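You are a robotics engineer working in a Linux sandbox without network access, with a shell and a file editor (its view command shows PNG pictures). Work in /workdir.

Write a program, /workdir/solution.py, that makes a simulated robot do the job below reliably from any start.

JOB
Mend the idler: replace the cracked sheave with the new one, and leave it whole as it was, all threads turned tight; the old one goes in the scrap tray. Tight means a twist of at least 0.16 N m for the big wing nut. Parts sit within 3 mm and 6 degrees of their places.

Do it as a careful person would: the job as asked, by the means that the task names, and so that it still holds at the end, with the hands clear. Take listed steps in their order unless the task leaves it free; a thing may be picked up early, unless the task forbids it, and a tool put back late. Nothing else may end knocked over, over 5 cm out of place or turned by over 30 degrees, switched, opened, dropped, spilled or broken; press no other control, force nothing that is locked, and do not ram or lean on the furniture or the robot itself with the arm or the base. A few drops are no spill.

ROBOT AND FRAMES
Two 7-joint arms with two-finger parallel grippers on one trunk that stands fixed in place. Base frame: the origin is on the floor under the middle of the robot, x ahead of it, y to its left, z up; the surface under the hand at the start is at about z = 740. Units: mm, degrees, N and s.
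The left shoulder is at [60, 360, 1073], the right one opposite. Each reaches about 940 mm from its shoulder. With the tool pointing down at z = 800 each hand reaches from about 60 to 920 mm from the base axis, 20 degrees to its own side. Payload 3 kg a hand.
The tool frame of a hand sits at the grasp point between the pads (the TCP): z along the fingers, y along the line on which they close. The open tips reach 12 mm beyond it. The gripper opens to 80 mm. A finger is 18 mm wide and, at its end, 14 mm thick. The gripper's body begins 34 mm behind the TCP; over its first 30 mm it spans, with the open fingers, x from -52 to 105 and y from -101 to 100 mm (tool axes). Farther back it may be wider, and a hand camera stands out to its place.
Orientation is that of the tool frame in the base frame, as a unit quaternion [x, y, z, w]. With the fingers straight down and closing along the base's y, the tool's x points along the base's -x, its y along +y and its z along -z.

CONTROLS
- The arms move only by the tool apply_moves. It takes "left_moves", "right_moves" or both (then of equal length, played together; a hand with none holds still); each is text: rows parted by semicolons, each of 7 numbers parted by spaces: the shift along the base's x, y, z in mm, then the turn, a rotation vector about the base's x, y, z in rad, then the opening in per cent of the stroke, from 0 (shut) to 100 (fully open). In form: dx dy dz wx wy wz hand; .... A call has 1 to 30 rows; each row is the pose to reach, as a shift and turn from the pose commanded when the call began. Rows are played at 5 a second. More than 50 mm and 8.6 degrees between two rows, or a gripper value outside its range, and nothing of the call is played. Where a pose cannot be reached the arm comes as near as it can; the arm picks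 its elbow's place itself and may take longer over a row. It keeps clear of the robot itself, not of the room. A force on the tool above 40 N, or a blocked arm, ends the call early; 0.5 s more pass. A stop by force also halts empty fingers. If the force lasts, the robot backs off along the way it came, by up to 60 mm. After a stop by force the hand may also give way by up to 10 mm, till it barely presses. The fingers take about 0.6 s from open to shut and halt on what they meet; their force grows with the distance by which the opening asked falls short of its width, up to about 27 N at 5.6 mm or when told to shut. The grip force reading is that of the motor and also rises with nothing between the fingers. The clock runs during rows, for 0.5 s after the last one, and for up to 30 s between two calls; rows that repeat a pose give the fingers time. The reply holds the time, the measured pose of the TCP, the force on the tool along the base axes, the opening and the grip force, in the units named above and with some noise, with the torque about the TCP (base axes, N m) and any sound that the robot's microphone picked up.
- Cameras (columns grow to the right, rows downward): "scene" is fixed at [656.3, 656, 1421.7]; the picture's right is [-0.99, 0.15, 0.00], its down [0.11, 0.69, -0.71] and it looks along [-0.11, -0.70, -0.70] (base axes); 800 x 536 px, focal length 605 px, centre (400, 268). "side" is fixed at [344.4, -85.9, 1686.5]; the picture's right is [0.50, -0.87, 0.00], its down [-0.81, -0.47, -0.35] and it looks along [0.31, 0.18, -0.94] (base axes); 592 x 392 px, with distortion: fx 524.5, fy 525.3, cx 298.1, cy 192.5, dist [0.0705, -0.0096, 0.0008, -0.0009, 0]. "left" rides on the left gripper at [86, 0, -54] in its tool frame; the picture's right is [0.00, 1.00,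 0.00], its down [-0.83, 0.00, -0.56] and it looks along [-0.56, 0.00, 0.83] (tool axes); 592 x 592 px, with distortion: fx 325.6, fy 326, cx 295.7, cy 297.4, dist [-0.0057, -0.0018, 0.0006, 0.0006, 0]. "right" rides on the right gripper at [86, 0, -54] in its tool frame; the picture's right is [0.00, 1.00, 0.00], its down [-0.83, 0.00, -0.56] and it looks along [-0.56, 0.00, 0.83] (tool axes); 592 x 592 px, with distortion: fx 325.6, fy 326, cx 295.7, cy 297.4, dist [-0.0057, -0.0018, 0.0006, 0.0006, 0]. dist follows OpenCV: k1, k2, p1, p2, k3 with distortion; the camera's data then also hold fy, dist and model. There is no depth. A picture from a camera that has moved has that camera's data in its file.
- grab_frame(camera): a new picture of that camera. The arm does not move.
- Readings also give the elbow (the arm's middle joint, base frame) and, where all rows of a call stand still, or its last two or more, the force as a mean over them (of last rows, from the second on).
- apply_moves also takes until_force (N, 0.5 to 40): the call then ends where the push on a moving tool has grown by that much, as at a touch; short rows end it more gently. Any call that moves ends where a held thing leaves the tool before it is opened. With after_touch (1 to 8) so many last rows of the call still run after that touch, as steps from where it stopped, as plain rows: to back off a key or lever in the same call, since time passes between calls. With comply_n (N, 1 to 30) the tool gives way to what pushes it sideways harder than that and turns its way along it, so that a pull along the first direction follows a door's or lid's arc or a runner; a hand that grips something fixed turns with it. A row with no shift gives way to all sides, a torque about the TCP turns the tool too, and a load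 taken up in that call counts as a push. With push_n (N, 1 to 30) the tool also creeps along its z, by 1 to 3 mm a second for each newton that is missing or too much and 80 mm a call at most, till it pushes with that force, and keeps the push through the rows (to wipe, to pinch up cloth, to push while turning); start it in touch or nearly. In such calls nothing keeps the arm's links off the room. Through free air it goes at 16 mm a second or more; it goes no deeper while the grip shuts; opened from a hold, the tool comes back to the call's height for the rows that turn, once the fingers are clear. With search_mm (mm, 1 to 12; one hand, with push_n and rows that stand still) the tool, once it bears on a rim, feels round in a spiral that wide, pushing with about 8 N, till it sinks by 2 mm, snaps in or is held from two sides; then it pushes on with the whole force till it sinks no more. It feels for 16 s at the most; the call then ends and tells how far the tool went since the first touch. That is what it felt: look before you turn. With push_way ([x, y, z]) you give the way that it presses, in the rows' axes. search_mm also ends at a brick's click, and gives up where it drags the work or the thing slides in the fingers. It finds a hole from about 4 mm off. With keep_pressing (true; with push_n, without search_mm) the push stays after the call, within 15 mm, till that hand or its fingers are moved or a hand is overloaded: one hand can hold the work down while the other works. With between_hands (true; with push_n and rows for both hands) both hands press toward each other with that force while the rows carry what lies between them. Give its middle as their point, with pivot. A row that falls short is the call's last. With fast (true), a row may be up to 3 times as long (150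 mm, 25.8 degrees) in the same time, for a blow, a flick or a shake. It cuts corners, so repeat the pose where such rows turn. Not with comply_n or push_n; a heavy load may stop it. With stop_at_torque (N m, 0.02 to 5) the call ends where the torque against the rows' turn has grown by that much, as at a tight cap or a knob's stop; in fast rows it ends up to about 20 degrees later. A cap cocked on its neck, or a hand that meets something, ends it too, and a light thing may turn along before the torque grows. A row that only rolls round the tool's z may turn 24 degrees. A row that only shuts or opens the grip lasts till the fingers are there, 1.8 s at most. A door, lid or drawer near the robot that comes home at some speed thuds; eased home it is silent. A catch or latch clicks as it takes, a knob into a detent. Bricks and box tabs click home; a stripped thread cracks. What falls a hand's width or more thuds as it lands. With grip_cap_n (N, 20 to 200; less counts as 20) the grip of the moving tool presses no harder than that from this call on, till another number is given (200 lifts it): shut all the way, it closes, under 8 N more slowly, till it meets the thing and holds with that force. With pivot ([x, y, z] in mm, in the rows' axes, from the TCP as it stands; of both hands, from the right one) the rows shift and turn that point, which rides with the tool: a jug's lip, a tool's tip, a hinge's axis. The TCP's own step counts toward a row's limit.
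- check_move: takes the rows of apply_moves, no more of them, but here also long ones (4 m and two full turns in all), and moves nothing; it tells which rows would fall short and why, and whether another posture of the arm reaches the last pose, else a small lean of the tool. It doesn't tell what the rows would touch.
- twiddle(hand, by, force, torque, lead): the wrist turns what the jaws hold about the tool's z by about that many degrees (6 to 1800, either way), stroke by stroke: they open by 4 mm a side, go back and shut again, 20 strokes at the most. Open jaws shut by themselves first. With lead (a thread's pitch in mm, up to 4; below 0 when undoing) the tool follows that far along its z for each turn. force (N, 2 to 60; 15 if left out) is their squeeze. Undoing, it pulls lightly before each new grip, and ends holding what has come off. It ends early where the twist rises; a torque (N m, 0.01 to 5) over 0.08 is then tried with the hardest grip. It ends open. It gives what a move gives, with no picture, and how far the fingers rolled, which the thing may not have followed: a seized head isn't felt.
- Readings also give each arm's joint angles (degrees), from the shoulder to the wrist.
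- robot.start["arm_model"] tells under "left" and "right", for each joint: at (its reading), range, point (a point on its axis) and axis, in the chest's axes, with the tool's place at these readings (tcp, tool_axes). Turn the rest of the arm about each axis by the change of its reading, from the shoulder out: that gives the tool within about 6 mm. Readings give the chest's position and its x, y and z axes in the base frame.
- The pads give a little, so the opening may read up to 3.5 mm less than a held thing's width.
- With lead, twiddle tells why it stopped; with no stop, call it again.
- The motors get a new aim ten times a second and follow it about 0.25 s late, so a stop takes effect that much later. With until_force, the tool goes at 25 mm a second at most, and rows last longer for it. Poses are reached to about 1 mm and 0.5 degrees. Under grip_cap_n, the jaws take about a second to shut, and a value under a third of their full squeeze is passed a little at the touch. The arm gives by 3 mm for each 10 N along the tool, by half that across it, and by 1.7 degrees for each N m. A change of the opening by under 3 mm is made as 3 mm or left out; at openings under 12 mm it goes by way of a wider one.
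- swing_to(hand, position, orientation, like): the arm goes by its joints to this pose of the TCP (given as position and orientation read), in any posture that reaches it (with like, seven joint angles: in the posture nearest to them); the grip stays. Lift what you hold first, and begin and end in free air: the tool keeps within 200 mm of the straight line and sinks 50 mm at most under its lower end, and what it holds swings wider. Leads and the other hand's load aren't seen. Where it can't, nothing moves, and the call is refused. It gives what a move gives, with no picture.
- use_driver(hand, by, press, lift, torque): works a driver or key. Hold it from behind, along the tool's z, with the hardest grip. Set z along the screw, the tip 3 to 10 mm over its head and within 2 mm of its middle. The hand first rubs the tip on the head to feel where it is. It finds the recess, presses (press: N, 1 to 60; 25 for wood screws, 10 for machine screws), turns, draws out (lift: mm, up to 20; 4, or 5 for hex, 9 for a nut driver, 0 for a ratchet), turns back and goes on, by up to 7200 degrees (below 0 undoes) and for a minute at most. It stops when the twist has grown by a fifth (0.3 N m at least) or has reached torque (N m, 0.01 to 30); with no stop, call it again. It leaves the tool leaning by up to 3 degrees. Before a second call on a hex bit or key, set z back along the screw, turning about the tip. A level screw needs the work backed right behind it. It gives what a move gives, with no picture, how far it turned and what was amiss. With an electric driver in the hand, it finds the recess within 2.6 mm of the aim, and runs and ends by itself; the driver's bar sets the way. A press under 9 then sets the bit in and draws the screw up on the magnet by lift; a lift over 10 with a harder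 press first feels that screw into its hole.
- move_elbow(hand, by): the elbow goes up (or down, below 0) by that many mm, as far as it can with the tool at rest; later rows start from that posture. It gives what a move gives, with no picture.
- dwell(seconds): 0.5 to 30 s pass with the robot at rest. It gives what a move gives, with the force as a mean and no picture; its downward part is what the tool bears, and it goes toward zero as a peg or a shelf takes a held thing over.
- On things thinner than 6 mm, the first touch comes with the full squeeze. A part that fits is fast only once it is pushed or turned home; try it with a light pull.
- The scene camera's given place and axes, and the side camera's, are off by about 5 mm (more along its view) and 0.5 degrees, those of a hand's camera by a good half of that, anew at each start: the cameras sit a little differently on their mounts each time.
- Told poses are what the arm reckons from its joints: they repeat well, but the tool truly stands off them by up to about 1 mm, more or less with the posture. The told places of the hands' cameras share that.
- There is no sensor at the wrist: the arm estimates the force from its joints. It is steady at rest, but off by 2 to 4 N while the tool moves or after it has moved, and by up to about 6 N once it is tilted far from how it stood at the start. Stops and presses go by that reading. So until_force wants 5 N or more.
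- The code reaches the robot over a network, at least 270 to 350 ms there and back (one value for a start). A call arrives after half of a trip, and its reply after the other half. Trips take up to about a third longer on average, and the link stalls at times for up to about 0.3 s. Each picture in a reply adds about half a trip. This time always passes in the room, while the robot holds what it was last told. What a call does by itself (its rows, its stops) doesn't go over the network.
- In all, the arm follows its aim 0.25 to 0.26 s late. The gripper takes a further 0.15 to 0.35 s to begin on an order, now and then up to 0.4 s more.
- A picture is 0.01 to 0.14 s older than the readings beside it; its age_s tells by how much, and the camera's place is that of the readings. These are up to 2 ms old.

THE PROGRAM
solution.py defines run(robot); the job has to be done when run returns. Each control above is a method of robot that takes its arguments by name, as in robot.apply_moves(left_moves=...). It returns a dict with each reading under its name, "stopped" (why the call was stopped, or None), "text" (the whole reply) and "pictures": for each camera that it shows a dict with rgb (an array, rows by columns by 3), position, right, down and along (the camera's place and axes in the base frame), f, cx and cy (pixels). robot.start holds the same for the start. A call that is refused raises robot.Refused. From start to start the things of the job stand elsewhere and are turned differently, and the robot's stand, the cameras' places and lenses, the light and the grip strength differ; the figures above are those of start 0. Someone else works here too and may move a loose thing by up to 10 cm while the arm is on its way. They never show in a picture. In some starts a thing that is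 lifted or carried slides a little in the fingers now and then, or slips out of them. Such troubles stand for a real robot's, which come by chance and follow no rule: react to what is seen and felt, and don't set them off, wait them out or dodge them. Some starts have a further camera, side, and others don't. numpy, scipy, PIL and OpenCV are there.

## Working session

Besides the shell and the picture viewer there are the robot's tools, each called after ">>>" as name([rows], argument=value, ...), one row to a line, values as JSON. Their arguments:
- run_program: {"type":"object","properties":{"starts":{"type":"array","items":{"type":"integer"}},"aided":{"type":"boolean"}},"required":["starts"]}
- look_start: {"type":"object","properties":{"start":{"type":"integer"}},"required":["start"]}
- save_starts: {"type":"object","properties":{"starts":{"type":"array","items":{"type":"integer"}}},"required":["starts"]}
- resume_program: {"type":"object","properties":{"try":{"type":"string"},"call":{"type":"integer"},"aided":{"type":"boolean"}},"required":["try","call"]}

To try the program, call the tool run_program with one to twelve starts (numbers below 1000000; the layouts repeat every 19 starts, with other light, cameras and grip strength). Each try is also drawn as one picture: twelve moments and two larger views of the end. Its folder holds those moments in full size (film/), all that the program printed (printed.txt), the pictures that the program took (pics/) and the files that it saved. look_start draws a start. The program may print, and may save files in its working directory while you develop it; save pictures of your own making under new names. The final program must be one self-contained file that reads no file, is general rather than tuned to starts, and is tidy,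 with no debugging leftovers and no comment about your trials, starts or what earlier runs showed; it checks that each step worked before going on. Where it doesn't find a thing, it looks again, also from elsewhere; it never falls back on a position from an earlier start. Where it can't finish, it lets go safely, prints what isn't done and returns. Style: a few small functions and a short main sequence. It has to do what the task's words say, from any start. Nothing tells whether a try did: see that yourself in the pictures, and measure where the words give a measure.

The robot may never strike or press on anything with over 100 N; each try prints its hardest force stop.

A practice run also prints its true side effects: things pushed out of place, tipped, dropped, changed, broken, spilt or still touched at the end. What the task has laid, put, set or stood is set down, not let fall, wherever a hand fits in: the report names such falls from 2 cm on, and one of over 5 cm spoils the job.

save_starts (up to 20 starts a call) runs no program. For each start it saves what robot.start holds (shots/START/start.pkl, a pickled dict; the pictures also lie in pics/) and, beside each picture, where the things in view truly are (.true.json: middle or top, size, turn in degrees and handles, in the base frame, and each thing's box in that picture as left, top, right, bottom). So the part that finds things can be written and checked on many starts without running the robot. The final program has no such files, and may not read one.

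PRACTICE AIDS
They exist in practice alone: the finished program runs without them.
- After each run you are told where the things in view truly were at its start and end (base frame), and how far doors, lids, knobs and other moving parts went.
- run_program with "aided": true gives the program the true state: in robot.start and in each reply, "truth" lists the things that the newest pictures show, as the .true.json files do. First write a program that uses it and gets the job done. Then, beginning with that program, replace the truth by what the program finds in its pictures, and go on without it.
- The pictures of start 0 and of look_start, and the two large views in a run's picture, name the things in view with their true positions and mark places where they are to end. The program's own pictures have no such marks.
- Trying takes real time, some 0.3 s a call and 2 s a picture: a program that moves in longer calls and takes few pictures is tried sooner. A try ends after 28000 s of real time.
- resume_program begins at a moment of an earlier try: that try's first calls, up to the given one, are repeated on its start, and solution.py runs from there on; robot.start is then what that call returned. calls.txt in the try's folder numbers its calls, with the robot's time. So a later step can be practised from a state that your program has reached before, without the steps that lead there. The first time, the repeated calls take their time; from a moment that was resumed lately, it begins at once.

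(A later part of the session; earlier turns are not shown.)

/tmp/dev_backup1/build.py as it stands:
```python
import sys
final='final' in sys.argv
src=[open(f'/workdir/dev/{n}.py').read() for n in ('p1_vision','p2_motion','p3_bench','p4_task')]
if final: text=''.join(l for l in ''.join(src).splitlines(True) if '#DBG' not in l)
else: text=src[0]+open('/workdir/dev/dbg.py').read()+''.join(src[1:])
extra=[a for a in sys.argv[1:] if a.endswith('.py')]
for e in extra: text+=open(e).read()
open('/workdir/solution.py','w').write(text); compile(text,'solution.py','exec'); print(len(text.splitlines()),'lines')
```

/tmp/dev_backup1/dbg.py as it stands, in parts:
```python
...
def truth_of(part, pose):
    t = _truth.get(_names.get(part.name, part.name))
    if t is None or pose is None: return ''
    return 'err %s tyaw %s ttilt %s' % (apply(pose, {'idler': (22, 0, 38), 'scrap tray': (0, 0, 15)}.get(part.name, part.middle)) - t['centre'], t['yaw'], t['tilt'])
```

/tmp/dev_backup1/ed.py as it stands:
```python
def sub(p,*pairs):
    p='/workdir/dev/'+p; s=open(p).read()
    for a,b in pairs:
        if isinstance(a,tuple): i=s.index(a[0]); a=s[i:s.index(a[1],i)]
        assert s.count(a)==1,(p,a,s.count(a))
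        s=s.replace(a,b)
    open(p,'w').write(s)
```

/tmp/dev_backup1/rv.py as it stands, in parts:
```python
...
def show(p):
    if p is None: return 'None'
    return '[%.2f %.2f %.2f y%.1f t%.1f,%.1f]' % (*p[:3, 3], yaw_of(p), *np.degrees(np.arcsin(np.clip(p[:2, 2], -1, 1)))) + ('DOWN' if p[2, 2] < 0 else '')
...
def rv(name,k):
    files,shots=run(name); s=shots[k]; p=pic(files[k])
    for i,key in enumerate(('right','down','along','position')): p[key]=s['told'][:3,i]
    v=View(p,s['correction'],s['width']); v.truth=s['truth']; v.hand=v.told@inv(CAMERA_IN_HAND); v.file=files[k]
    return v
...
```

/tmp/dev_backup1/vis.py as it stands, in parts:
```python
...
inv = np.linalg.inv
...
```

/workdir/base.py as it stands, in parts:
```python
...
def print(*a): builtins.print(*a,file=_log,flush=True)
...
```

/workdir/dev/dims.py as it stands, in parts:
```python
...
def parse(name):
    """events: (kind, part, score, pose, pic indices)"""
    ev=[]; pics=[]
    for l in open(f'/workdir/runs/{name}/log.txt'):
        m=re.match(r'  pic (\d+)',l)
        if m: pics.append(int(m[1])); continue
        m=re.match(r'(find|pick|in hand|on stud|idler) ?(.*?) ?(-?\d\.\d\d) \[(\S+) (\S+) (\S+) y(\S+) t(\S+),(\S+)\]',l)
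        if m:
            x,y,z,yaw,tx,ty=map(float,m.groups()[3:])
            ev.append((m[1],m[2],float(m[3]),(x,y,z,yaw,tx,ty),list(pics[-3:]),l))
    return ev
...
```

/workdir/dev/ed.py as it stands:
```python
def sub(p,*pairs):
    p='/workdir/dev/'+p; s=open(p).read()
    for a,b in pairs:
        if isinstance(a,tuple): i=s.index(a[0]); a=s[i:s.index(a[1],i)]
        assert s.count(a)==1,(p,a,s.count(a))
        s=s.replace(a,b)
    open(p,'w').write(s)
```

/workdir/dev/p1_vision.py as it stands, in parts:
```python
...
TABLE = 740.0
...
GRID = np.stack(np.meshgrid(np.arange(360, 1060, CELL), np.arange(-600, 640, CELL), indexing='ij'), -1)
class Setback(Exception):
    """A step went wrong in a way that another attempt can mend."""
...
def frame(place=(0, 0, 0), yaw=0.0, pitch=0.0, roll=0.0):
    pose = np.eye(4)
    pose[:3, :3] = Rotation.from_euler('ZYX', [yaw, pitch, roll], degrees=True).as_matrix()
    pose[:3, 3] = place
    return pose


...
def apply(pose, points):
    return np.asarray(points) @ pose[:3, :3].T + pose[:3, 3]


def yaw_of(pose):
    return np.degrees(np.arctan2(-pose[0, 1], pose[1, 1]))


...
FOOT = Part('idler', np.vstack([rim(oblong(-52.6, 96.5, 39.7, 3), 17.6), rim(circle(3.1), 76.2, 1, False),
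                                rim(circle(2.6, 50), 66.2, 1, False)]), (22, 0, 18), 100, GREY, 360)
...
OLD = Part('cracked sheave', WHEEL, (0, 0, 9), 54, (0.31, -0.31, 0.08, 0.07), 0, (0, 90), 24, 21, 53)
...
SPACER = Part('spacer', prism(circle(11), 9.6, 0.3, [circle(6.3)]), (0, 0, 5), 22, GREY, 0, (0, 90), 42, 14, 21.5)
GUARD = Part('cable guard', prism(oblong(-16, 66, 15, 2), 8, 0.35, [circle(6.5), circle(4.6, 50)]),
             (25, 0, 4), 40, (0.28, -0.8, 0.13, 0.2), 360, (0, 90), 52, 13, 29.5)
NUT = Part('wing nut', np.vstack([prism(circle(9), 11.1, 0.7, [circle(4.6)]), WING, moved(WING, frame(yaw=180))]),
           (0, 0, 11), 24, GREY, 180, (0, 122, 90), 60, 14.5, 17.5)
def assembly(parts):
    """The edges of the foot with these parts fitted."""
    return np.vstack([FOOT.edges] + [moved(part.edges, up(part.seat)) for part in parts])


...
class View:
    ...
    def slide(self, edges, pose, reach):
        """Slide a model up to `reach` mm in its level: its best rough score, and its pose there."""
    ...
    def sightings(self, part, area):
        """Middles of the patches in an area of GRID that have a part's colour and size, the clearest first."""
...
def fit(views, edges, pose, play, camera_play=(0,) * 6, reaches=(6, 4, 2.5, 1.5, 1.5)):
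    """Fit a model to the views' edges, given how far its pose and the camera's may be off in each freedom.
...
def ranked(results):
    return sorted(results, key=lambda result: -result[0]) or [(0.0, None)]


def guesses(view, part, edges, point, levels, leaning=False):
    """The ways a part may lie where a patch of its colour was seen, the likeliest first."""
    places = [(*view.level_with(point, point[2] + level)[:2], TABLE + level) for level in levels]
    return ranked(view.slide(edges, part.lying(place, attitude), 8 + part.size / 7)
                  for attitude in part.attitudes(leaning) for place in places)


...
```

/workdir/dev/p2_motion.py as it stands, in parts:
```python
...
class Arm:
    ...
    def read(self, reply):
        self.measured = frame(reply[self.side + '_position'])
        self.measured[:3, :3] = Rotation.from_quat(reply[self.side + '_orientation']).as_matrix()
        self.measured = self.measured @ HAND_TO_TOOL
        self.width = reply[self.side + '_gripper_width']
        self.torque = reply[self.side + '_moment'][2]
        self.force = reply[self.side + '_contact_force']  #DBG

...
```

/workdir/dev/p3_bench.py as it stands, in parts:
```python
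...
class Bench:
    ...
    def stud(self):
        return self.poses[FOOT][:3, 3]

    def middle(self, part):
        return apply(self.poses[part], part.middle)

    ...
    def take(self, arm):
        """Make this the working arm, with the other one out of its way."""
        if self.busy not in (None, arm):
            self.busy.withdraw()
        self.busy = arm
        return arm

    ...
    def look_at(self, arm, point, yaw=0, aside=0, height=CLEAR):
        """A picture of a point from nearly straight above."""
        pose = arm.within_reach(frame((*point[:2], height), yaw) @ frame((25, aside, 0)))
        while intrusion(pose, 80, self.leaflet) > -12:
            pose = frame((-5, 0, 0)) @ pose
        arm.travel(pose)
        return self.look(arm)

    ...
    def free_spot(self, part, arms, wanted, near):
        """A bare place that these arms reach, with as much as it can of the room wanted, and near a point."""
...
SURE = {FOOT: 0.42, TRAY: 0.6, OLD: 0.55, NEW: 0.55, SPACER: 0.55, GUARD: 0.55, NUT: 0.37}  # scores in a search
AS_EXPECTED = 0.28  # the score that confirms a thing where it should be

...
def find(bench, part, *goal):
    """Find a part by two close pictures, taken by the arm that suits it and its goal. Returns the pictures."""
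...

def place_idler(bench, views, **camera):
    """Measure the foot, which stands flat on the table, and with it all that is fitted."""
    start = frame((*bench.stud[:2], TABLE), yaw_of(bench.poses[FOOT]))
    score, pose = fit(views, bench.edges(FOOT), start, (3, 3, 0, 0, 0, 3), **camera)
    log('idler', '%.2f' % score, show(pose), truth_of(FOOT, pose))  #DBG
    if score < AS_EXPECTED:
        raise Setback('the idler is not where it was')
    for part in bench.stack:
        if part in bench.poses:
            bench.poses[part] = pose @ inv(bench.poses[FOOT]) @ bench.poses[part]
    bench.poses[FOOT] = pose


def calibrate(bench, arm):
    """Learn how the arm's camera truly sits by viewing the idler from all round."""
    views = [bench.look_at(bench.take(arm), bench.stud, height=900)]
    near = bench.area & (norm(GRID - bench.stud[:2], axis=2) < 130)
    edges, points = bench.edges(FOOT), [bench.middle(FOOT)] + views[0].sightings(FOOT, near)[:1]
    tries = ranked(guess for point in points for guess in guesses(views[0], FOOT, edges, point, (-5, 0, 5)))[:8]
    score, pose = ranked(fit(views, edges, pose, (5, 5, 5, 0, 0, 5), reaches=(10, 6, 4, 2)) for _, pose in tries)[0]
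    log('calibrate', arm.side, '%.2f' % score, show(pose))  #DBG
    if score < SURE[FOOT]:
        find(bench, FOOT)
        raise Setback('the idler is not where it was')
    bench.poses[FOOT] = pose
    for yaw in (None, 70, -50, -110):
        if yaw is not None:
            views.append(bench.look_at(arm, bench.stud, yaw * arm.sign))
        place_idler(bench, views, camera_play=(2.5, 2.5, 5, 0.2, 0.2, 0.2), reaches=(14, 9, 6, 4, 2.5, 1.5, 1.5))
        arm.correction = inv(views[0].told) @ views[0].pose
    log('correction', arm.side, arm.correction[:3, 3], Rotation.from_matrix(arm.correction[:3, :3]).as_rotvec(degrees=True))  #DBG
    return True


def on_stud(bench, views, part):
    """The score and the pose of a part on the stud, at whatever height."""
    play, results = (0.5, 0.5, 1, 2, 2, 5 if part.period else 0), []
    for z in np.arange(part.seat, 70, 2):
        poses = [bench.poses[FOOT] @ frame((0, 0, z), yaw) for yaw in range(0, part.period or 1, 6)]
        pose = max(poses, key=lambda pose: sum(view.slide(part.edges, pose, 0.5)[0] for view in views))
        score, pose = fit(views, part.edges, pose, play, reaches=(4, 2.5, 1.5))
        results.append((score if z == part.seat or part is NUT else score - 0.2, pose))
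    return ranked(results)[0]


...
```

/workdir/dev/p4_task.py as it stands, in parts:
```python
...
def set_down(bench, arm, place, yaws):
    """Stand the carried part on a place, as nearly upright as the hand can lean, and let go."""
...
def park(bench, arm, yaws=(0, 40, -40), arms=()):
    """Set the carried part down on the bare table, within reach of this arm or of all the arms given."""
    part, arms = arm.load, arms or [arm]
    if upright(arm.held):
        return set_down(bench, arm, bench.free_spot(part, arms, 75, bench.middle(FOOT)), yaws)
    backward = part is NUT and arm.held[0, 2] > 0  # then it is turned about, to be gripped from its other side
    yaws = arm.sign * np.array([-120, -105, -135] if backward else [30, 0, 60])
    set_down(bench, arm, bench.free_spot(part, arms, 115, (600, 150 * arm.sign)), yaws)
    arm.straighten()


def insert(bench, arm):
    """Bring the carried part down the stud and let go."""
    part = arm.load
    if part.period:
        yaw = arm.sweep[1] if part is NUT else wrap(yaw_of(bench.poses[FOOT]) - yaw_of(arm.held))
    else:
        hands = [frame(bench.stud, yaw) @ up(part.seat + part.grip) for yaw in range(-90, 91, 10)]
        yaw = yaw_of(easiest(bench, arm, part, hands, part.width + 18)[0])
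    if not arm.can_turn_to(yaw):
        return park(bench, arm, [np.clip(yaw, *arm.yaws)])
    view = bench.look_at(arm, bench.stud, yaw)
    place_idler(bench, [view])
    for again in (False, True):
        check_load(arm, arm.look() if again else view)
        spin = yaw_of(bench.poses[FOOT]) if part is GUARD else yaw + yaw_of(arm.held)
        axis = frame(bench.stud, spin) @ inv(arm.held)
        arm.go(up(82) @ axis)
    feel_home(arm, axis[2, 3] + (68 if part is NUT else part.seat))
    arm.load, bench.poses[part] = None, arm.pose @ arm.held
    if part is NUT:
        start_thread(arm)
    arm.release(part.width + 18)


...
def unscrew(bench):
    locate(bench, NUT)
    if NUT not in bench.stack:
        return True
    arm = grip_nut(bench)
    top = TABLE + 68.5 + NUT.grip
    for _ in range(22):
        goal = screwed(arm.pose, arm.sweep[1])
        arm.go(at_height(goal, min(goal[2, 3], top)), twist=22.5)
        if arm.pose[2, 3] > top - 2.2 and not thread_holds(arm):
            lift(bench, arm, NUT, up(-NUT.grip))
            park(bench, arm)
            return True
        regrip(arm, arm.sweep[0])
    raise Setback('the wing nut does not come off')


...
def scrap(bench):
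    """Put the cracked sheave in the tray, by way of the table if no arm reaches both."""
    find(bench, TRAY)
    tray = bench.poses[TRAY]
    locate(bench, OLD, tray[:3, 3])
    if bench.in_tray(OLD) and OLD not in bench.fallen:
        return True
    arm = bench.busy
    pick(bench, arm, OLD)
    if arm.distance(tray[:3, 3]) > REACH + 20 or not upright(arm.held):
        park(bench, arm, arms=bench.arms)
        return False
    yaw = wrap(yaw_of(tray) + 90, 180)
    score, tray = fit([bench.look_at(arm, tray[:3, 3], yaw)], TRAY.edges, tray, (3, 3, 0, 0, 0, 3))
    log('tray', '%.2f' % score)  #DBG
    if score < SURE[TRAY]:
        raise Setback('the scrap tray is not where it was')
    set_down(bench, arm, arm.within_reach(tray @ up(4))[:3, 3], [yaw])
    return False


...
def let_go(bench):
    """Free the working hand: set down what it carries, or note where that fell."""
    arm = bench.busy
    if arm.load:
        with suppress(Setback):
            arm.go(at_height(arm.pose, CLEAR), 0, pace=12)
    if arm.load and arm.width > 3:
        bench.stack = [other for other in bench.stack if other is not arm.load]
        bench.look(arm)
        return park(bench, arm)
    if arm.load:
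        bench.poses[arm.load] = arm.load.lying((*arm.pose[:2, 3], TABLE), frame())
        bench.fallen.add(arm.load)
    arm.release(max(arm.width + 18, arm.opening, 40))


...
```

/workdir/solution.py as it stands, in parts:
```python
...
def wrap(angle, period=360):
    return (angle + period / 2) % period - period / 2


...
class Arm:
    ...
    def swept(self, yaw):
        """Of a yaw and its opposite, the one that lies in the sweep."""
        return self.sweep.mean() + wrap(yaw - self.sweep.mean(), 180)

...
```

```bash
cd /workdir; export PYTHONPATH=$PYTHONPATH:/workdir/dev; python3 - <<'EOF'
from ed import sub
sub('p3_bench.py',
("def place_idler(bench, views, **camera):","def place_idler(bench, views):"),
("(3, 3, 0, 0, 0, 3), **camera)","(3, 3, 0, 0, 0, 3))"),
(("def calibrate(bench, arm):","def on_stud("),
'''def align(views, yaws, edges, pose):
    """Correct the camera in views from several yaws; returns the score and the pose of the thing they show.

    The camera's offset turns with the hand, so the thing seems to circle its true place.
    """
    seen = [fit([view], edges, view.slide(edges, pose, 22)[1], (4, 4, 2, 0, 0, 2), reaches=(10, 6, 4, 2))[1]
            for view in views]
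    slope = np.vstack([np.c_[np.eye(3, 2), -frame(yaw=yaw)[:3, :3]] for yaw in yaws])
    x, y, *offset = np.linalg.lstsq(slope, np.ravel([pose[:3, 3] - (0, 0, TABLE) for pose in seen]), rcond=None)[0]
    for view, yaw in zip(views, yaws):
        view.pose = frame(apply(frame(yaw=yaw), offset)) @ view.pose
    return fit(views, edges, frame((x, y, TABLE), yaw_of(pose)), (3, 3, 0, 0, 0, 3),
               camera_play=(2.5, 2.5, 5, 0.2, 0.2, 0.2), reaches=(9, 6, 4, 2.5, 1.5, 1.5))


def calibrate(bench, arm):
    """Learn how the arm's camera truly sits by viewing the idler from all round."""
    view = bench.look_at(bench.take(arm), bench.stud, height=900)
    near = bench.area & (norm(GRID - bench.stud[:2], axis=2) < 130)
    edges, points = bench.edges(FOOT), [bench.middle(FOOT)] + view.sightings(FOOT, near)[:1]
    tries = ranked(guess for point in points for guess in guesses(view, FOOT, edges, point, (-5, 0, 5)))[:8]
    score, pose = ranked(fit([view], edges, pose, (5, 5, 5, 0, 0, 5), reaches=(10, 6, 4, 2)) for _, pose in tries)[0]
    log('calibrate', arm.side, '%.2f' % score, show(pose))  #DBG
    if score > SURE[FOOT]:
        yaws = arm.sign * np.array([0, 70, -50, -110])
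        views = [view] + [bench.look_at(arm, pose[:3, 3], yaw) for yaw in yaws[1:]]
        _, pose = align(views, yaws, edges, pose)
        score = min(view.score(edges, pose) for view in views)
        log('aligned', [round(view.score(edges, pose), 2) for view in views], show(pose), truth_of(FOOT, pose))  #DBG
    if score < 0.85 * SURE[FOOT]:
        find(bench, FOOT)
        raise Setback('the idler is not where it was')
    bench.poses[FOOT], arm.correction = pose, inv(view.told) @ view.pose
    log('correction', arm.side, arm.correction[:3, 3], Rotation.from_matrix(arm.correction[:3, :3]).as_rotvec(degrees=True))  #DBG
    return True


'''))
EOF
cat > dev/t11.py <<'EOF'
import re,sys
from rv import *
import rv as R
def log(*a): pass
src=open('/workdir/dev/p3_bench.py').read(); exec(src,R.__dict__); from rv import *
rng=np.random.default_rng(0); edges=assembly([OLD,GUARD])
for name in sys.argv[1:]:
    L=open(f'/workdir/runs/{name}/log.txt').read().split('\n')
    for i,l in enumerate(L):
        if not l.startswith('calibrate'): continue
        k=int([x for x in L[:i] if x.startswith('  pic')][-1].split()[1]); sign=1 if 'left' in l else -1
        old=np.array(re.sub(r'[][]',' ',next(x for x in L[i:] if x.startswith('correction'))).split()[2:],float)
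        p=np.array(re.search(r'\[(\S+) (\S+) (\S+) y(\S+) ',l).groups(),float); yaws=sign*np.array([0,70,-50,-110]); out=[]
        base=[rv(name,k+j) for j in range(4)]
        for trial in range(4):
            e=np.zeros(3) if trial==0 else np.r_[8*np.array([np.cos(a:=rng.uniform(0,7)),np.sin(a)]),rng.uniform(-5,5)]
            for v,y in zip(base,yaws): v.pose=frame(apply(frame(yaw=y),e))@v.told
            pose=frame(p[:3]+e,p[3]); s,pose=align(base,yaws,edges,pose); c=inv(base[0].told)@base[0].pose
            out.append('%.2f %s'%(min(v.score(edges,pose) for v in base),(c[:3,3]-old[:3]).round(1)))
        print(name[4:],l.split()[1][0],' | '.join(out),flush=True)
EOF
(python3 dev/t11.py 023_start{19,20,21,22,23,24} > /tmp/a.txt 2>&1 &  python3 dev/t11.py 023_start{25,26,27,28,29,30} > /tmp/b.txt 2>&1; wait); cat /tmp/a.txt /tmp/b.txt
```

```text
start19 l 0.49 [-0.3 -0.   0. ] | 0.49 [-0.3 -0.1  0. ] | 0.49 [-0.3 -0.1  0. ] | 0.49 [-0.3 -0.   0. ]
start19 r 0.49 [ 0.1 -0.1 -0. ] | 0.49 [ 0.1 -0.1 -0. ] | 0.49 [ 0.1 -0.1 -0. ] | 0.49 [ 0.1 -0.1 -0. ]
start20 l 0.50 [-0.   0.2 -0. ] | 0.50 [-0.   0.2 -0. ] | 0.50 [-0.   0.2 -0. ] | 0.50 [-0.   0.2 -0. ]
start20 r 0.50 [ 0.4  0.3 -0. ] | 0.50 [ 0.4  0.3 -0. ] | 0.50 [0.4 0.2 0. ] | 0.50 [ 0.4  0.3 -0. ]
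start21 l 0.50 [ 0.1  0.  -0. ] | 0.50 [ 0.1  0.  -0. ] | 0.50 [ 0.1  0.  -0. ] | 0.50 [ 0.1  0.  -0. ]
start21 r 0.47 [ 0.1 -0.1 -0. ] | 0.47 [ 0.1 -0.1 -0. ] | 0.47 [ 0.1 -0.1 -0. ] | 0.47 [ 0.1 -0.1 -0. ]
start22 l 0.61 [-0.  -0.1 -0. ] | 0.61 [-0.  -0.1 -0. ] | 0.61 [-0.  -0.1 -0. ] | 0.61 [-0.  -0.1 -0. ]
start22 r 0.55 [ 0.1  0.  -0. ] | 0.55 [ 0.1  0.  -0. ] | 0.55 [ 0.1  0.  -0. ] | 0.55 [ 0.1  0.  -0. ]
start23 l 0.56 [ 0.  -0.1 -0. ] | 0.56 [ 0.  -0.1 -0. ] | 0.56 [ 0.  -0.1  0. ] | 0.56 [ 0.  -0.1 -0. ]
start23 r 0.56 [-0.   0.1  0. ] | 0.56 [-0.   0.1 -0. ] | 0.56 [-0.   0.1  0. ] | 0.56 [0.  0.1 0. ]
start24 l 0.56 [-0.1 -0.1 -0. ] | 0.56 [-0.1 -0.1 -0. ] | 0.56 [-0.1 -0.1 -0. ] | 0.56 [-0.1 -0.1 -0. ]
start24 r 0.51 [0.1 0.  0. ] | 0.51 [0.1 0.  0. ] | 0.51 [0.1 0.  0. ] | 0.51 [ 0.1  0.  -0. ]
start25 l 0.56 [ 0.  -0.1 -0. ] | 0.56 [ 0.  -0.2 -0. ] | 0.56 [ 0.  -0.1 -0. ] | 0.56 [ 0.  -0.1 -0. ]
start25 r 0.49 [ 0.   0.1 -0. ] | 0.49 [ 0.   0.1 -0. ] | 0.49 [ 0.   0.1 -0. ] | 0.49 [ 0.   0.1 -0. ]
start26 l 0.57 [-0.  -0.1 -0. ] | 0.57 [-0.  -0.1 -0. ] | 0.57 [-0.  -0.1 -0. ] | 0.57 [-0.  -0.1 -0. ]
start26 r 0.57 [ 0.  -0.1 -0. ] | 0.57 [ 0.  -0.1 -0. ] | 0.57 [ 0.  -0.1 -0. ] | 0.57 [ 0.  -0.1 -0. ]
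start27 l 0.57 [-0.   0.1  0. ] | 0.57 [-0.   0.1  0. ] | 0.57 [-0.   0.1  0. ] | 0.57 [-0.   0.1  0. ]
start27 r 0.59 [-0. -0. -0.] | 0.59 [-0. -0. -0.] | 0.59 [-0. -0.  0.] | 0.59 [-0. -0. -0.]
start28 l 0.53 [-0.  -0.2 -0. ] | 0.53 [-0.  -0.2 -0. ] | 0.53 [-0.  -0.2 -0. ] | 0.53 [-0.  -0.2 -0. ]
start28 r 0.52 [ 0.1  0.1 -0. ] | 0.52 [ 0.1  0.1 -0. ] | 0.52 [ 0.1  0.  -0. ] | 0.52 [ 0.1  0.1 -0. ]
start29 l 0.52 [-0.   0.1  0. ] | 0.52 [-0.   0.1  0. ] | 0.52 [0.  0.1 0. ] | 0.52 [0.  0.1 0. ]
start29 r 0.49 [ 0.3 -0.3  0. ] | 0.49 [ 0.3 -0.3  0. ] | 0.49 [ 0.3 -0.3  0. ] | 0.49 [ 0.3 -0.3  0. ]
start30 l 0.55 [ 0.2 -0.1 -0. ] | 0.56 [ 0.2 -0.1 -0. ] | 0.55 [ 0.2 -0.1 -0. ] | 0.55 [ 0.2 -0.1 -0. ]
start30 r 0.54 [-0.  0. -0.] | 0.54 [-0.  0. -0.] | 0.54 [-0.1  0.  -0. ] | 0.54 [-0.1  0.  -0. ]
```

```bash
cd /workdir; export PYTHONPATH=$PYTHONPATH:/workdir/dev; python3 - <<'EOF'
from ed import sub
sub('p3_bench.py',
("""        _, pose = align(views, yaws, edges, pose)
        score = min(view.score(edges, pose) for view in views)
""","""        score, pose = align(views, yaws, edges, pose)
"""),
("    if score < 0.85 * SURE[FOOT]:","    if score <= SURE[FOOT]:"))
EOF
cat > dev/t12.py <<'EOF'
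import re,sys,types
from rv import *
import rv as R
exec(open('/workdir/dev/p3_bench.py').read(),R.__dict__); from rv import *
for name in sys.argv[1:]:
    L=open(f'/workdir/runs/{name}/log.txt').read().split('\n'); out=[]; step=''
    for i,l in enumerate(L):
        if l.startswith('=='): step=l
        if not l.startswith('on stud'): continue
        k=int([x for x in L[:i] if x.startswith('  pic')][-1].split()[1])
        p=np.array(re.search(r'\[(\S+) (\S+) (\S+) y(\S+) ',L[i-1]).groups(),float); b=types.SimpleNamespace(poses={FOOT:frame(p[:3],p[3])})
        absent={'== fit the new sheave':[SPACER],'== fit the spacer':[GUARD],'== fit the cable guard':[NUT],'== scrap the cracked sheave':[SPACER],'== take off the spacer':[GUARD],'== take off the cable guard':[NUT]}.get(step,[])
        views=[rv(name,k-1),rv(name,k)]
        if 'spacer' in l: out.append('SPACER+%s'%l.split()[3])
        for part in absent: out.append('%s %.2f'%(part.name.split()[-1],on_stud(b,views,part)[0]))
    print(name[4:],' | '.join(out),flush=True)
EOF
(python3 dev/t12.py 023_start{19,20,21,22,23,24} > /tmp/a.txt 2>&1 &  python3 dev/t12.py 023_start{25,26,27,28,29,30} > /tmp/b.txt 2>&1; wait); cat /tmp/a.txt /tmp/b.txt
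```

```text
start19 nut 0.10 | SPACER+0.64 | guard 0.12 | spacer 0.07 | spacer 0.15 | SPACER+0.48 | guard 0.12 | nut 0.11
start20 nut 0.11 | SPACER+0.64 | guard 0.10 | spacer 0.06 | spacer 0.15 | SPACER+0.49 | guard 0.11 | nut 0.12
start21 nut 0.12 | SPACER+0.65 | guard 0.11 | spacer 0.09 | spacer 0.17 | SPACER+0.52 | guard 0.15 | nut 0.13
start22 nut 0.16 | SPACER+0.62 | guard 0.14 | spacer 0.02 | spacer 0.11 | SPACER+0.47 | guard 0.14 | nut 0.16
start23 nut 0.15 | SPACER+0.57 | guard 0.14 | spacer 0.02 | spacer 0.10 | SPACER+0.41 | guard 0.14 | nut 0.16
start24 nut 0.12 | SPACER+0.61 | guard 0.12 | spacer 0.02 | spacer 0.11 | SPACER+0.36 | guard 0.13 | nut 0.14
start25 nut 0.13 | SPACER+0.61 | guard 0.11 | spacer 0.03 | spacer 0.11 | SPACER+0.44 | guard 0.13 | nut 0.12
start26 nut 0.15 | SPACER+0.60 | guard 0.14 | spacer 0.02 | spacer 0.11 | SPACER+0.47 | guard 0.13 | nut 0.14
start27 nut 0.17 | SPACER+0.61 | guard 0.13 | spacer 0.02 | spacer 0.15 | SPACER+0.45 | guard 0.13 | nut 0.16
start28 nut 0.12 | SPACER+0.65 | guard 0.09 | spacer 0.07 | spacer 0.16 | SPACER+0.50 | guard 0.12 | nut 0.12
start29 nut 0.13 | SPACER+0.50 | guard 0.09 | spacer -0.02 | spacer 0.10 | SPACER+0.40 | guard 0.13 | nut 0.13
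start30 nut 0.11 | SPACER+0.57 | guard 0.10 | spacer 0.00 | spacer 0.14 | SPACER+0.40 | guard 0.12 | nut 0.11
```

```bash
cd /workdir; export PYTHONPATH=$PYTHONPATH:/workdir/dev; python3 - <<'EOF'
from ed import sub
sub('p3_bench.py',("AS_EXPECTED = 0.28","AS_EXPECTED = 0.26"))
sub('p4_task.py',
("""        return park(bench, arm, [np.clip(yaw, *arm.yaws)])
""","""        park(bench, arm, [np.clip(yaw, *arm.sweep)])
        return
"""),
("yaw = wrap(yaw_of(tray) + 90, 180)","yaw = arm.swept(yaw_of(tray) + 90)"),
("""        return set_down(bench, arm, bench.free_spot(part, arms, 75, bench.middle(FOOT)), yaws)
""","""        set_down(bench, arm, bench.free_spot(part, arms, 75, bench.middle(FOOT)), yaws)
        return
"""),
("""        return park(bench, arm)
""","""        park(bench, arm)
        return
"""))
EOF
python3 dev/build.py final; awk 'length>120{print FILENAME": "FNR": "length}' solution.py; python3 dev/build.py
cat > dev/sum.py <<'EOF'
import re,sys,glob
for d in sorted(glob.glob('/workdir/runs/%s_*'%sys.argv[1]),key=lambda s:int(s.split('start')[1])):
    t=open(d+'/log.txt').read(); tw=re.findall(r'TWIST (\S+) (\S+)',t)
    low=lambda p:min([float(x) for x in re.findall(p,t,re.M)] or [9])
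    print(d.split('_')[1],'twist',['%.2f'%(float(a)-float(b)) for a,b in tw][-3:],'cal',low(r'^aligned \[(?:np.float64\()?([\d.]+)'),'idler',low(r'^idler ([\d.]+)'),'spacer',low(r'^on stud spacer ([\d.]+)'),'nut',low(r'^on stud wing nut ([\d.]+)'),low(r'^find wing nut ([\d.]+)'),
      'searches',t.count("'search_mm'"),'crack' if re.search('heard:.*crack',t) else '',re.findall(r'^SETBACK (.{0,40})',t,re.M), re.findall(r'^on stud wing nut \S+ (\[.*?\])',t,re.M)[-1:])
EOF
```

```text
1131 lines
1172 lines
```

>>> run_program(starts=[31,32,33,34,35,36,37,1007,2031,5003,77777,123456])

```text
start 31: the program ran to its end; ended at 746 s after 363 calls; force stops 0; side effects: none; picture: runs/027_start31/film.png
truly, at the start (base frame, mm): idler foot middle [740.0, 93.0, 778.0], turned -139.0 degrees; sheave middle [746.0, -114.0, 759.0], turned -13.0 degrees; idler spacer middle [757.0, 108.0, 787.0], turned -139.0 degrees; yellow cable guard middle [738.0, 91.0, 796.0], turned -139.0 degrees; big wing nut middle [757.0, 108.0, 811.0], turned -139.0 degrees; cracked sheave middle [757.0, 108.0, 773.0], turned -139.0 degrees; scrap tray top [642.0, 388.0, 744.0], turned -93.0 degrees; sheave board middle [690.0, -96.0, 748.0], turned -66.0 degrees; scrap tray middle [642.0, 388.0, 755.0], turned -93.0 degrees
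truly, at the end (base frame, mm): idler foot middle [740.0, 94.0, 778.0], turned -139.0 degrees; sheave middle [756.0, 108.0, 773.0], turned -12.0 degrees; yellow cable guard middle [738.0, 91.0, 796.0], turned -139.0 degrees; big wing nut middle [756.0, 108.0, 811.0], turned 45.0 degrees; cracked sheave middle [642.0, 388.0, 753.0], turned -142.0 degrees; scrap tray top [642.0, 388.0, 744.0], turned -93.0 degrees; scrap tray middle [642.0, 388.0, 755.0], turned -93.0 degrees
fit the new sheave: the new sheave is not where it was; trying again
The idler is mended.

start 32: the program ran to its end; ended at 710 s after 325 calls; force stops 0; side effects: none; picture: runs/027_start32/film.png
truly, at the start (base frame, mm): idler foot middle [704.0, -6.0, 778.0], turned -117.0 degrees; sheave middle [667.0, -231.0, 759.0], turned -51.0 degrees; idler spacer middle [714.0, 13.0, 787.0], turned -117.0 degrees; yellow cable guard middle [702.0, -9.0, 796.0], turned -117.0 degrees; big wing nut middle [714.0, 13.0, 811.0], turned -117.0 degrees; cracked sheave middle [714.0, 13.0, 773.0], turned -117.0 degrees; scrap tray top [650.0, 255.0, 744.0], turned -90.0 degrees; sheave board middle [709.0, -209.0, 748.0], turned -128.0 degrees; scrap tray middle [650.0, 255.0, 755.0], turned -90.0 degrees; idler leaflet middle [865.0, 98.0, 885.0], turned -89.0 degrees
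truly, at the end (base frame, mm): idler foot middle [703.0, -6.0, 778.0], turned -117.0 degrees; sheave middle [713.0, 14.0, 773.0], turned -50.0 degrees; yellow cable guard middle [701.0, -9.0, 796.0], turned -117.0 degrees; big wing nut middle [712.0, 14.0, 811.0], turned -135.0 degrees; cracked sheave middle [649.0, 256.0, 753.0], turned -117.0 degrees; scrap tray top [650.0, 255.0, 744.0], turned -90.0 degrees; scrap tray middle [650.0, 255.0, 755.0], turned -90.0 degrees; sheave board middle [709.0, -209.0, 748.0], turned -128.0 degrees
The idler is mended.

start 33: the program ran to its end; ended at 742 s after 328 calls; force stops 0; side effects: none; picture: runs/027_start33/film.png
truly, at the start (base frame, mm): idler foot middle [710.0, 15.0, 778.0], turned -103.0 degrees; sheave middle [689.0, -229.0, 749.0], turned -65.0 degrees; idler spacer middle [715.0, 37.0, 787.0], turned -103.0 degrees; yellow cable guard middle [710.0, 12.0, 796.0], turned -103.0 degrees; big wing nut middle [715.0, 37.0, 811.0], turned -103.0 degrees; cracked sheave middle [715.0, 37.0, 773.0], turned -103.0 degrees; scrap tray top [650.0, 255.0, 744.0], turned -90.0 degrees; scrap tray middle [650.0, 255.0, 755.0], turned -90.0 degrees; sheave board middle [660.0, -153.0, 748.0], turned -70.0 degrees
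truly, at the end (base frame, mm): idler foot middle [710.0, 15.0, 778.0], turned -103.0 degrees; sheave middle [715.0, 37.0, 773.0], turned -5.0 degrees; yellow cable guard middle [709.0, 13.0, 796.0], turned -103.0 degrees; big wing nut middle [715.0, 37.0, 811.0], turned 43.0 degrees; cracked sheave middle [649.0, 255.0, 753.0], turned -113.0 degrees; scrap tray top [650.0, 255.0, 744.0], turned -90.0 degrees; scrap tray middle [650.0, 255.0, 755.0], turned -90.0 degrees; duster middle [724.0, 629.0, 760.0], its own corners [[654.0, 543.0, 741.0], [752.0, 586.0, 741.0], [819.0, 748.0, 758.0], [701.0, 562.0, 798.0]], 27% lying open; sheave board middle [660.0, -153.0, 748.0], turned -70.0 degrees
take off the cable guard: the cable guard slipped; trying again
The idler is mended.

start 34: the program ran to its end; ended at 771 s after 388 calls; force stops 0; side effects: none; picture: runs/027_start34/film.png
truly, at the start (base frame, mm): idler foot middle [662.0, 124.0, 778.0], turned -128.0 degrees; sheave middle [630.0, -47.0, 759.0], turned -119.0 degrees; idler spacer middle [675.0, 141.0, 787.0], turned -128.0 degrees; yellow cable guard middle [660.0, 121.0, 796.0], turned -128.0 degrees; big wing nut middle [675.0, 141.0, 811.0], turned -128.0 degrees; cracked sheave middle [675.0, 141.0, 773.0], turned -128.0 degrees; scrap tray top [650.0, 355.0, 744.0], turned -90.0 degrees; sheave board middle [664.0, -80.0, 748.0], turned -92.0 degrees; scrap tray middle [650.0, 355.0, 755.0], turned -90.0 degrees; idler leaflet middle [864.0, 133.0, 885.0], turned -87.0 degrees
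truly, at the end (base frame, mm): idler foot middle [661.0, 124.0, 778.0], turned -128.0 degrees; sheave middle [675.0, 142.0, 773.0], turned -119.0 degrees; yellow cable guard middle [660.0, 121.0, 796.0], turned -128.0 degrees; big wing nut middle [675.0, 142.0, 811.0], turned 43.0 degrees; cracked sheave middle [649.0, 355.0, 753.0], turned -128.0 degrees; scrap tray top [650.0, 355.0, 744.0], turned -90.0 degrees; scrap tray middle [650.0, 355.0, 755.0], turned -90.0 degrees
fit the wing nut: the wing nut is not where it was; trying again
The idler is mended.

start 35: the program ran to its end; ended at 724 s after 340 calls; force stops 0; side effects: none; picture: runs/027_start35/film.png
truly, at the start (base frame, mm): idler foot middle [604.0, -12.0, 778.0], turned -70.0 degrees; sheave middle [780.0, -194.0, 749.0], turned 39.0 degrees; idler spacer middle [596.0, 9.0, 787.0], turned -70.0 degrees; yellow cable guard middle [605.0, -14.0, 796.0], turned -70.0 degrees; big wing nut middle [596.0, 9.0, 811.0], turned -70.0 degrees; cracked sheave middle [596.0, 9.0, 773.0], turned -70.0 degrees; scrap tray top [700.0, 255.0, 744.0], turned -90.0 degrees; scrap tray middle [700.0, 255.0, 755.0], turned -90.0 degrees; sheave board middle [673.0, -185.0, 748.0], turned -68.0 degrees; idler leaflet middle [925.0, 81.0, 885.0], turned -89.0 degrees
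truly, at the end (base frame, mm): idler foot middle [604.0, -11.0, 778.0], turned -70.0 degrees; sheave middle [597.0, 10.0, 773.0], turned -2.0 degrees; yellow cable guard middle [605.0, -13.0, 796.0], turned -70.0 degrees; big wing nut middle [596.0, 10.0, 811.0], turned 75.0 degrees; cracked sheave middle [699.0, 254.0, 753.0], turned -59.0 degrees; scrap tray top [700.0, 255.0, 744.0], turned -90.0 degrees; scrap tray middle [700.0, 255.0, 755.0], turned -90.0 degrees; sheave board middle [673.0, -185.0, 748.0], turned -68.0 degrees
fit the new sheave: the new sheave slipped; trying again
The idler is mended.

start 36: the program ran to its end; ended at 1128 s after 588 calls; force stops 1, the hardest at 40 N; side effects: none; picture: runs/027_start36/film.png
truly, at the start (base frame, mm): idler foot middle [622.0, -26.0, 778.0], turned -83.0 degrees; sheave middle [760.0, -219.0, 759.0], turned -16.0 degrees; idler spacer middle [619.0, -4.0, 787.0], turned -83.0 degrees; yellow cable guard middle [622.0, -29.0, 796.0], turned -83.0 degrees; big wing nut middle [619.0, -4.0, 811.0], turned -83.0 degrees; cracked sheave middle [619.0, -4.0, 773.0], turned -83.0 degrees; scrap tray top [700.0, 255.0, 744.0], turned -90.0 degrees; scrap tray middle [700.0, 255.0, 755.0], turned -90.0 degrees; idler leaflet middle [922.0, 108.0, 885.0], turned -92.0 degrees; sheave board middle [712.0, -201.0, 748.0], turned -92.0 degrees
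truly, at the end (base frame, mm): idler foot middle [622.0, -26.0, 778.0], turned -83.0 degrees; sheave middle [620.0, -3.0, 773.0], turned -36.0 degrees; idler spacer middle [620.0, -3.0, 787.0], turned -84.0 degrees; yellow cable guard middle [623.0, -28.0, 796.0], turned -83.0 degrees; big wing nut middle [619.0, -4.0, 811.0], turned 134.0 degrees; cracked sheave middle [699.0, 254.0, 753.0], turned -62.0 degrees; scrap tray top [700.0, 255.0, 744.0], turned -90.0 degrees; scrap tray middle [700.0, 255.0, 755.0], turned -90.0 degrees; sheave board middle [712.0, -201.0, 748.0], turned -92.0 degrees
fit the wing nut: the wing nut is not where it was; trying again
fit the wing nut: the wing nut slipped; trying again
fit the wing nut: the wing nut had to be drawn clear first; trying again
fit the wing nut: the wing nut slipped; trying again
fit the wing nut: the wing nut slipped; trying again
fit the wing nut: the wing nut slipped; trying again
fit the wing nut: the wing nut slipped; trying again
The idler is mended.

start 37: the program ran to its end; ended at 691 s after 332 calls; force stops 0; side effects: none; picture: runs/027_start37/film.png
truly, at the start (base frame, mm): idler foot middle [731.0, -68.0, 778.0], turned -93.0 degrees; sheave middle [690.0, -248.0, 757.0], turned 131.0 degrees; idler spacer middle [732.0, -46.0, 787.0], turned -93.0 degrees; yellow cable guard middle [731.0, -71.0, 796.0], turned -93.0 degrees; big wing nut middle [732.0, -46.0, 811.0], turned -93.0 degrees; cracked sheave middle [732.0, -46.0, 773.0], turned -93.0 degrees; scrap tray top [700.0, 155.0, 744.0], turned -90.0 degrees; sheave board middle [716.0, -315.0, 748.0], turned -104.0 degrees; scrap tray middle [700.0, 155.0, 755.0], turned -90.0 degrees; idler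 leaflet middle [918.0, -53.0, 885.0], turned -93.0 degrees
truly, at the end (base frame, mm): idler foot middle [731.0, -68.0, 778.0], turned -94.0 degrees; sheave middle [733.0, -46.0, 773.0], turned 148.0 degrees; idler spacer middle [733.0, -46.0, 787.0], turned -96.0 degrees; yellow cable guard middle [731.0, -71.0, 796.0], turned -94.0 degrees; big wing nut middle [733.0, -46.0, 811.0], turned 83.0 degrees; cracked sheave middle [699.0, 155.0, 753.0], turned -110.0 degrees; scrap tray top [700.0, 155.0, 744.0], turned -90.0 degrees; sheave board middle [716.0, -315.0, 748.0], turned -104.0 degrees
scrap the cracked sheave: the cracked sheave is not where it was; trying again
The idler is mended.

start 1007: the program ran to its end; ended at 706 s after 328 calls; force stops 0; side effects: none; picture: runs/027_start1007/film.png
truly, at the start (base frame, mm): idler foot middle [635.0, -3.0, 778.0], turned -30.0 degrees; sheave middle [719.0, -180.0, 759.0], turned 37.0 degrees; idler spacer middle [616.0, 8.0, 787.0], turned -30.0 degrees; yellow cable guard middle [637.0, -5.0, 796.0], turned -30.0 degrees; big wing nut middle [616.0, 8.0, 811.0], turned -30.0 degrees; cracked sheave middle [616.0, 8.0, 773.0], turned -30.0 degrees; scrap tray top [650.0, 255.0, 744.0], turned -90.0 degrees; scrap tray middle [650.0, 255.0, 755.0], turned -90.0 degrees; sheave board middle [708.0, -218.0, 748.0], turned -69.0 degrees; idler leaflet middle [865.0, 36.0, 885.0], turned -88.0 degrees
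truly, at the end (base frame, mm): idler foot middle [635.0, -3.0, 778.0], turned -30.0 degrees; sheave middle [616.0, 9.0, 773.0], turned 37.0 degrees; idler spacer middle [616.0, 9.0, 787.0], turned -29.0 degrees; yellow cable guard middle [637.0, -4.0, 796.0], turned -31.0 degrees; big wing nut middle [616.0, 8.0, 811.0], turned 46.0 degrees; cracked sheave middle [650.0, 255.0, 753.0], turned -30.0 degrees; scrap tray top [650.0, 255.0, 744.0], turned -90.0 degrees; scrap tray middle [650.0, 255.0, 755.0], turned -90.0 degrees; sheave board middle [708.0, -218.0, 748.0], turned -69.0 degrees
The idler is mended.

start 2031: the program ran to its end; ended at 680 s after 328 calls; force stops 0; side effects: none; picture: runs/027_start2031/film.png
truly, at the start (base frame, mm): idler foot middle [622.0, -26.0, 778.0], turned -83.0 degrees; sheave middle [760.0, -219.0, 759.0], turned -16.0 degrees; yellow cable guard middle [622.0, -29.0, 796.0], turned -83.0 degrees; big wing nut middle [619.0, -4.0, 811.0], turned -83.0 degrees; cracked sheave middle [619.0, -4.0, 773.0], turned -83.0 degrees; scrap tray top [700.0, 255.0, 744.0], turned -90.0 degrees; sheave board middle [712.0, -201.0, 748.0], turned -92.0 degrees; scrap tray middle [700.0, 255.0, 755.0], turned -90.0 degrees
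truly, at the end (base frame, mm): idler foot middle [621.0, -26.0, 778.0], turned -85.0 degrees; sheave middle [620.0, -4.0, 773.0], turned -38.0 degrees; yellow cable guard middle [622.0, -28.0, 796.0], turned -85.0 degrees; big wing nut middle [619.0, -4.0, 811.0], turned 83.0 degrees; cracked sheave middle [700.0, 254.0, 753.0], turned -63.0 degrees; scrap tray top [700.0, 255.0, 744.0], turned -90.0 degrees; scrap tray middle [700.0, 255.0, 755.0], turned -90.0 degrees; sheave board middle [712.0, -201.0, 748.0], turned -92.0 degrees
The idler is mended.

start 5003: the program ran to its end; ended at 710 s after 334 calls; force stops 0; side effects: none; picture: runs/027_start5003/film.png
truly, at the start (base frame, mm): idler foot middle [681.0, -16.0, 778.0], turned -119.0 degrees; sheave middle [615.0, -168.0, 749.0], turned -35.0 degrees; yellow cable guard middle [680.0, -18.0, 796.0], turned -119.0 degrees; big wing nut middle [692.0, 3.0, 811.0], turned -119.0 degrees; cracked sheave middle [692.0, 3.0, 773.0], turned -119.0 degrees; scrap tray top [650.0, 255.0, 744.0], turned -90.0 degrees; sheave board middle [704.0, -184.0, 748.0], turned -71.0 degrees; scrap tray middle [650.0, 255.0, 755.0], turned -90.0 degrees; idler leaflet middle [862.0, -9.0, 885.0], turned -88.0 degrees
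truly, at the end (base frame, mm): idler foot middle [680.0, -15.0, 778.0], turned -123.0 degrees; sheave middle [692.0, 3.0, 773.0], turned -31.0 degrees; yellow cable guard middle [679.0, -18.0, 796.0], turned -123.0 degrees; big wing nut middle [692.0, 3.0, 811.0], turned -140.0 degrees; cracked sheave middle [650.0, 255.0, 753.0], turned -119.0 degrees; scrap tray top [650.0, 255.0, 744.0], turned -90.0 degrees; scrap tray middle [650.0, 255.0, 755.0], turned -90.0 degrees; duster middle [724.0, 629.0, 760.0], its own corners [[654.0, 543.0, 741.0], [752.0, 586.0, 741.0], [819.0, 748.0, 758.0], [701.0, 562.0, 798.0]], 27% lying open; sheave board middle [704.0, -184.0, 748.0], turned -71.0 degrees
The idler is mended.

start 77777: the program ran to its end; ended at 687 s after 335 calls; force stops 0; side effects: none; picture: runs/027_start77777/film.png
truly, at the start (base frame, mm): idler foot middle [749.0, 75.0, 778.0], turned -127.0 degrees; sheave middle [691.0, -136.0, 759.0], turned -124.0 degrees; idler spacer middle [762.0, 93.0, 787.0], turned -127.0 degrees; yellow cable guard middle [747.0, 73.0, 796.0], turned -127.0 degrees; big wing nut middle [762.0, 93.0, 811.0], turned -127.0 degrees; cracked sheave middle [762.0, 93.0, 773.0], turned -127.0 degrees; scrap tray top [700.0, 305.0, 744.0], turned -90.0 degrees; scrap tray middle [700.0, 305.0, 755.0], turned -90.0 degrees; sheave board middle [680.0, -178.0, 748.0], turned -53.0 degrees; idler leaflet middle [916.0, 71.0, 885.0], turned -89.0 degrees
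truly, at the end (base frame, mm): idler foot middle [748.0, 75.0, 778.0], turned -126.0 degrees; sheave middle [761.0, 93.0, 773.0], turned -134.0 degrees; yellow cable guard middle [747.0, 72.0, 796.0], turned -126.0 degrees; big wing nut middle [761.0, 93.0, 811.0], turned 49.0 degrees; cracked sheave middle [699.0, 305.0, 753.0], turned -128.0 degrees; scrap tray top [700.0, 305.0, 744.0], turned -90.0 degrees; scrap tray middle [700.0, 305.0, 755.0], turned -90.0 degrees; sheave board middle [680.0, -178.0, 748.0], turned -53.0 degrees
The idler is mended.

start 123456: the program ran to its end; ended at 667 s after 298 calls; force stops 0; side effects: none; picture: runs/027_start123456/film.png
truly, at the start (base frame, mm): idler foot middle [704.0, -6.0, 778.0], turned -117.0 degrees; sheave middle [667.0, -231.0, 759.0], turned -51.0 degrees; idler spacer middle [714.0, 13.0, 787.0], turned -117.0 degrees; yellow cable guard middle [702.0, -9.0, 796.0], turned -117.0 degrees; big wing nut middle [714.0, 13.0, 811.0], turned -117.0 degrees; cracked sheave middle [714.0, 13.0, 773.0], turned -117.0 degrees; scrap tray top [650.0, 255.0, 744.0], turned -90.0 degrees; sheave board middle [709.0, -209.0, 748.0], turned -128.0 degrees; scrap tray middle [650.0, 255.0, 755.0], turned -90.0 degrees; idler leaflet middle [865.0, 98.0, 885.0], turned -89.0 degrees
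truly, at the end (base frame, mm): idler foot middle [703.0, -6.0, 778.0], turned -119.0 degrees; sheave middle [714.0, 14.0, 773.0], turned -53.0 degrees; yellow cable guard middle [703.0, -8.0, 796.0], turned -119.0 degrees; big wing nut middle [714.0, 14.0, 811.0], turned -138.0 degrees; cracked sheave middle [650.0, 255.0, 753.0], turned -117.0 degrees; scrap tray top [650.0, 255.0, 744.0], turned -90.0 degrees; scrap tray middle [650.0, 255.0, 755.0], turned -90.0 degrees; sheave board middle [709.0, -209.0, 748.0], turned -128.0 degrees
The idler is mended.
```

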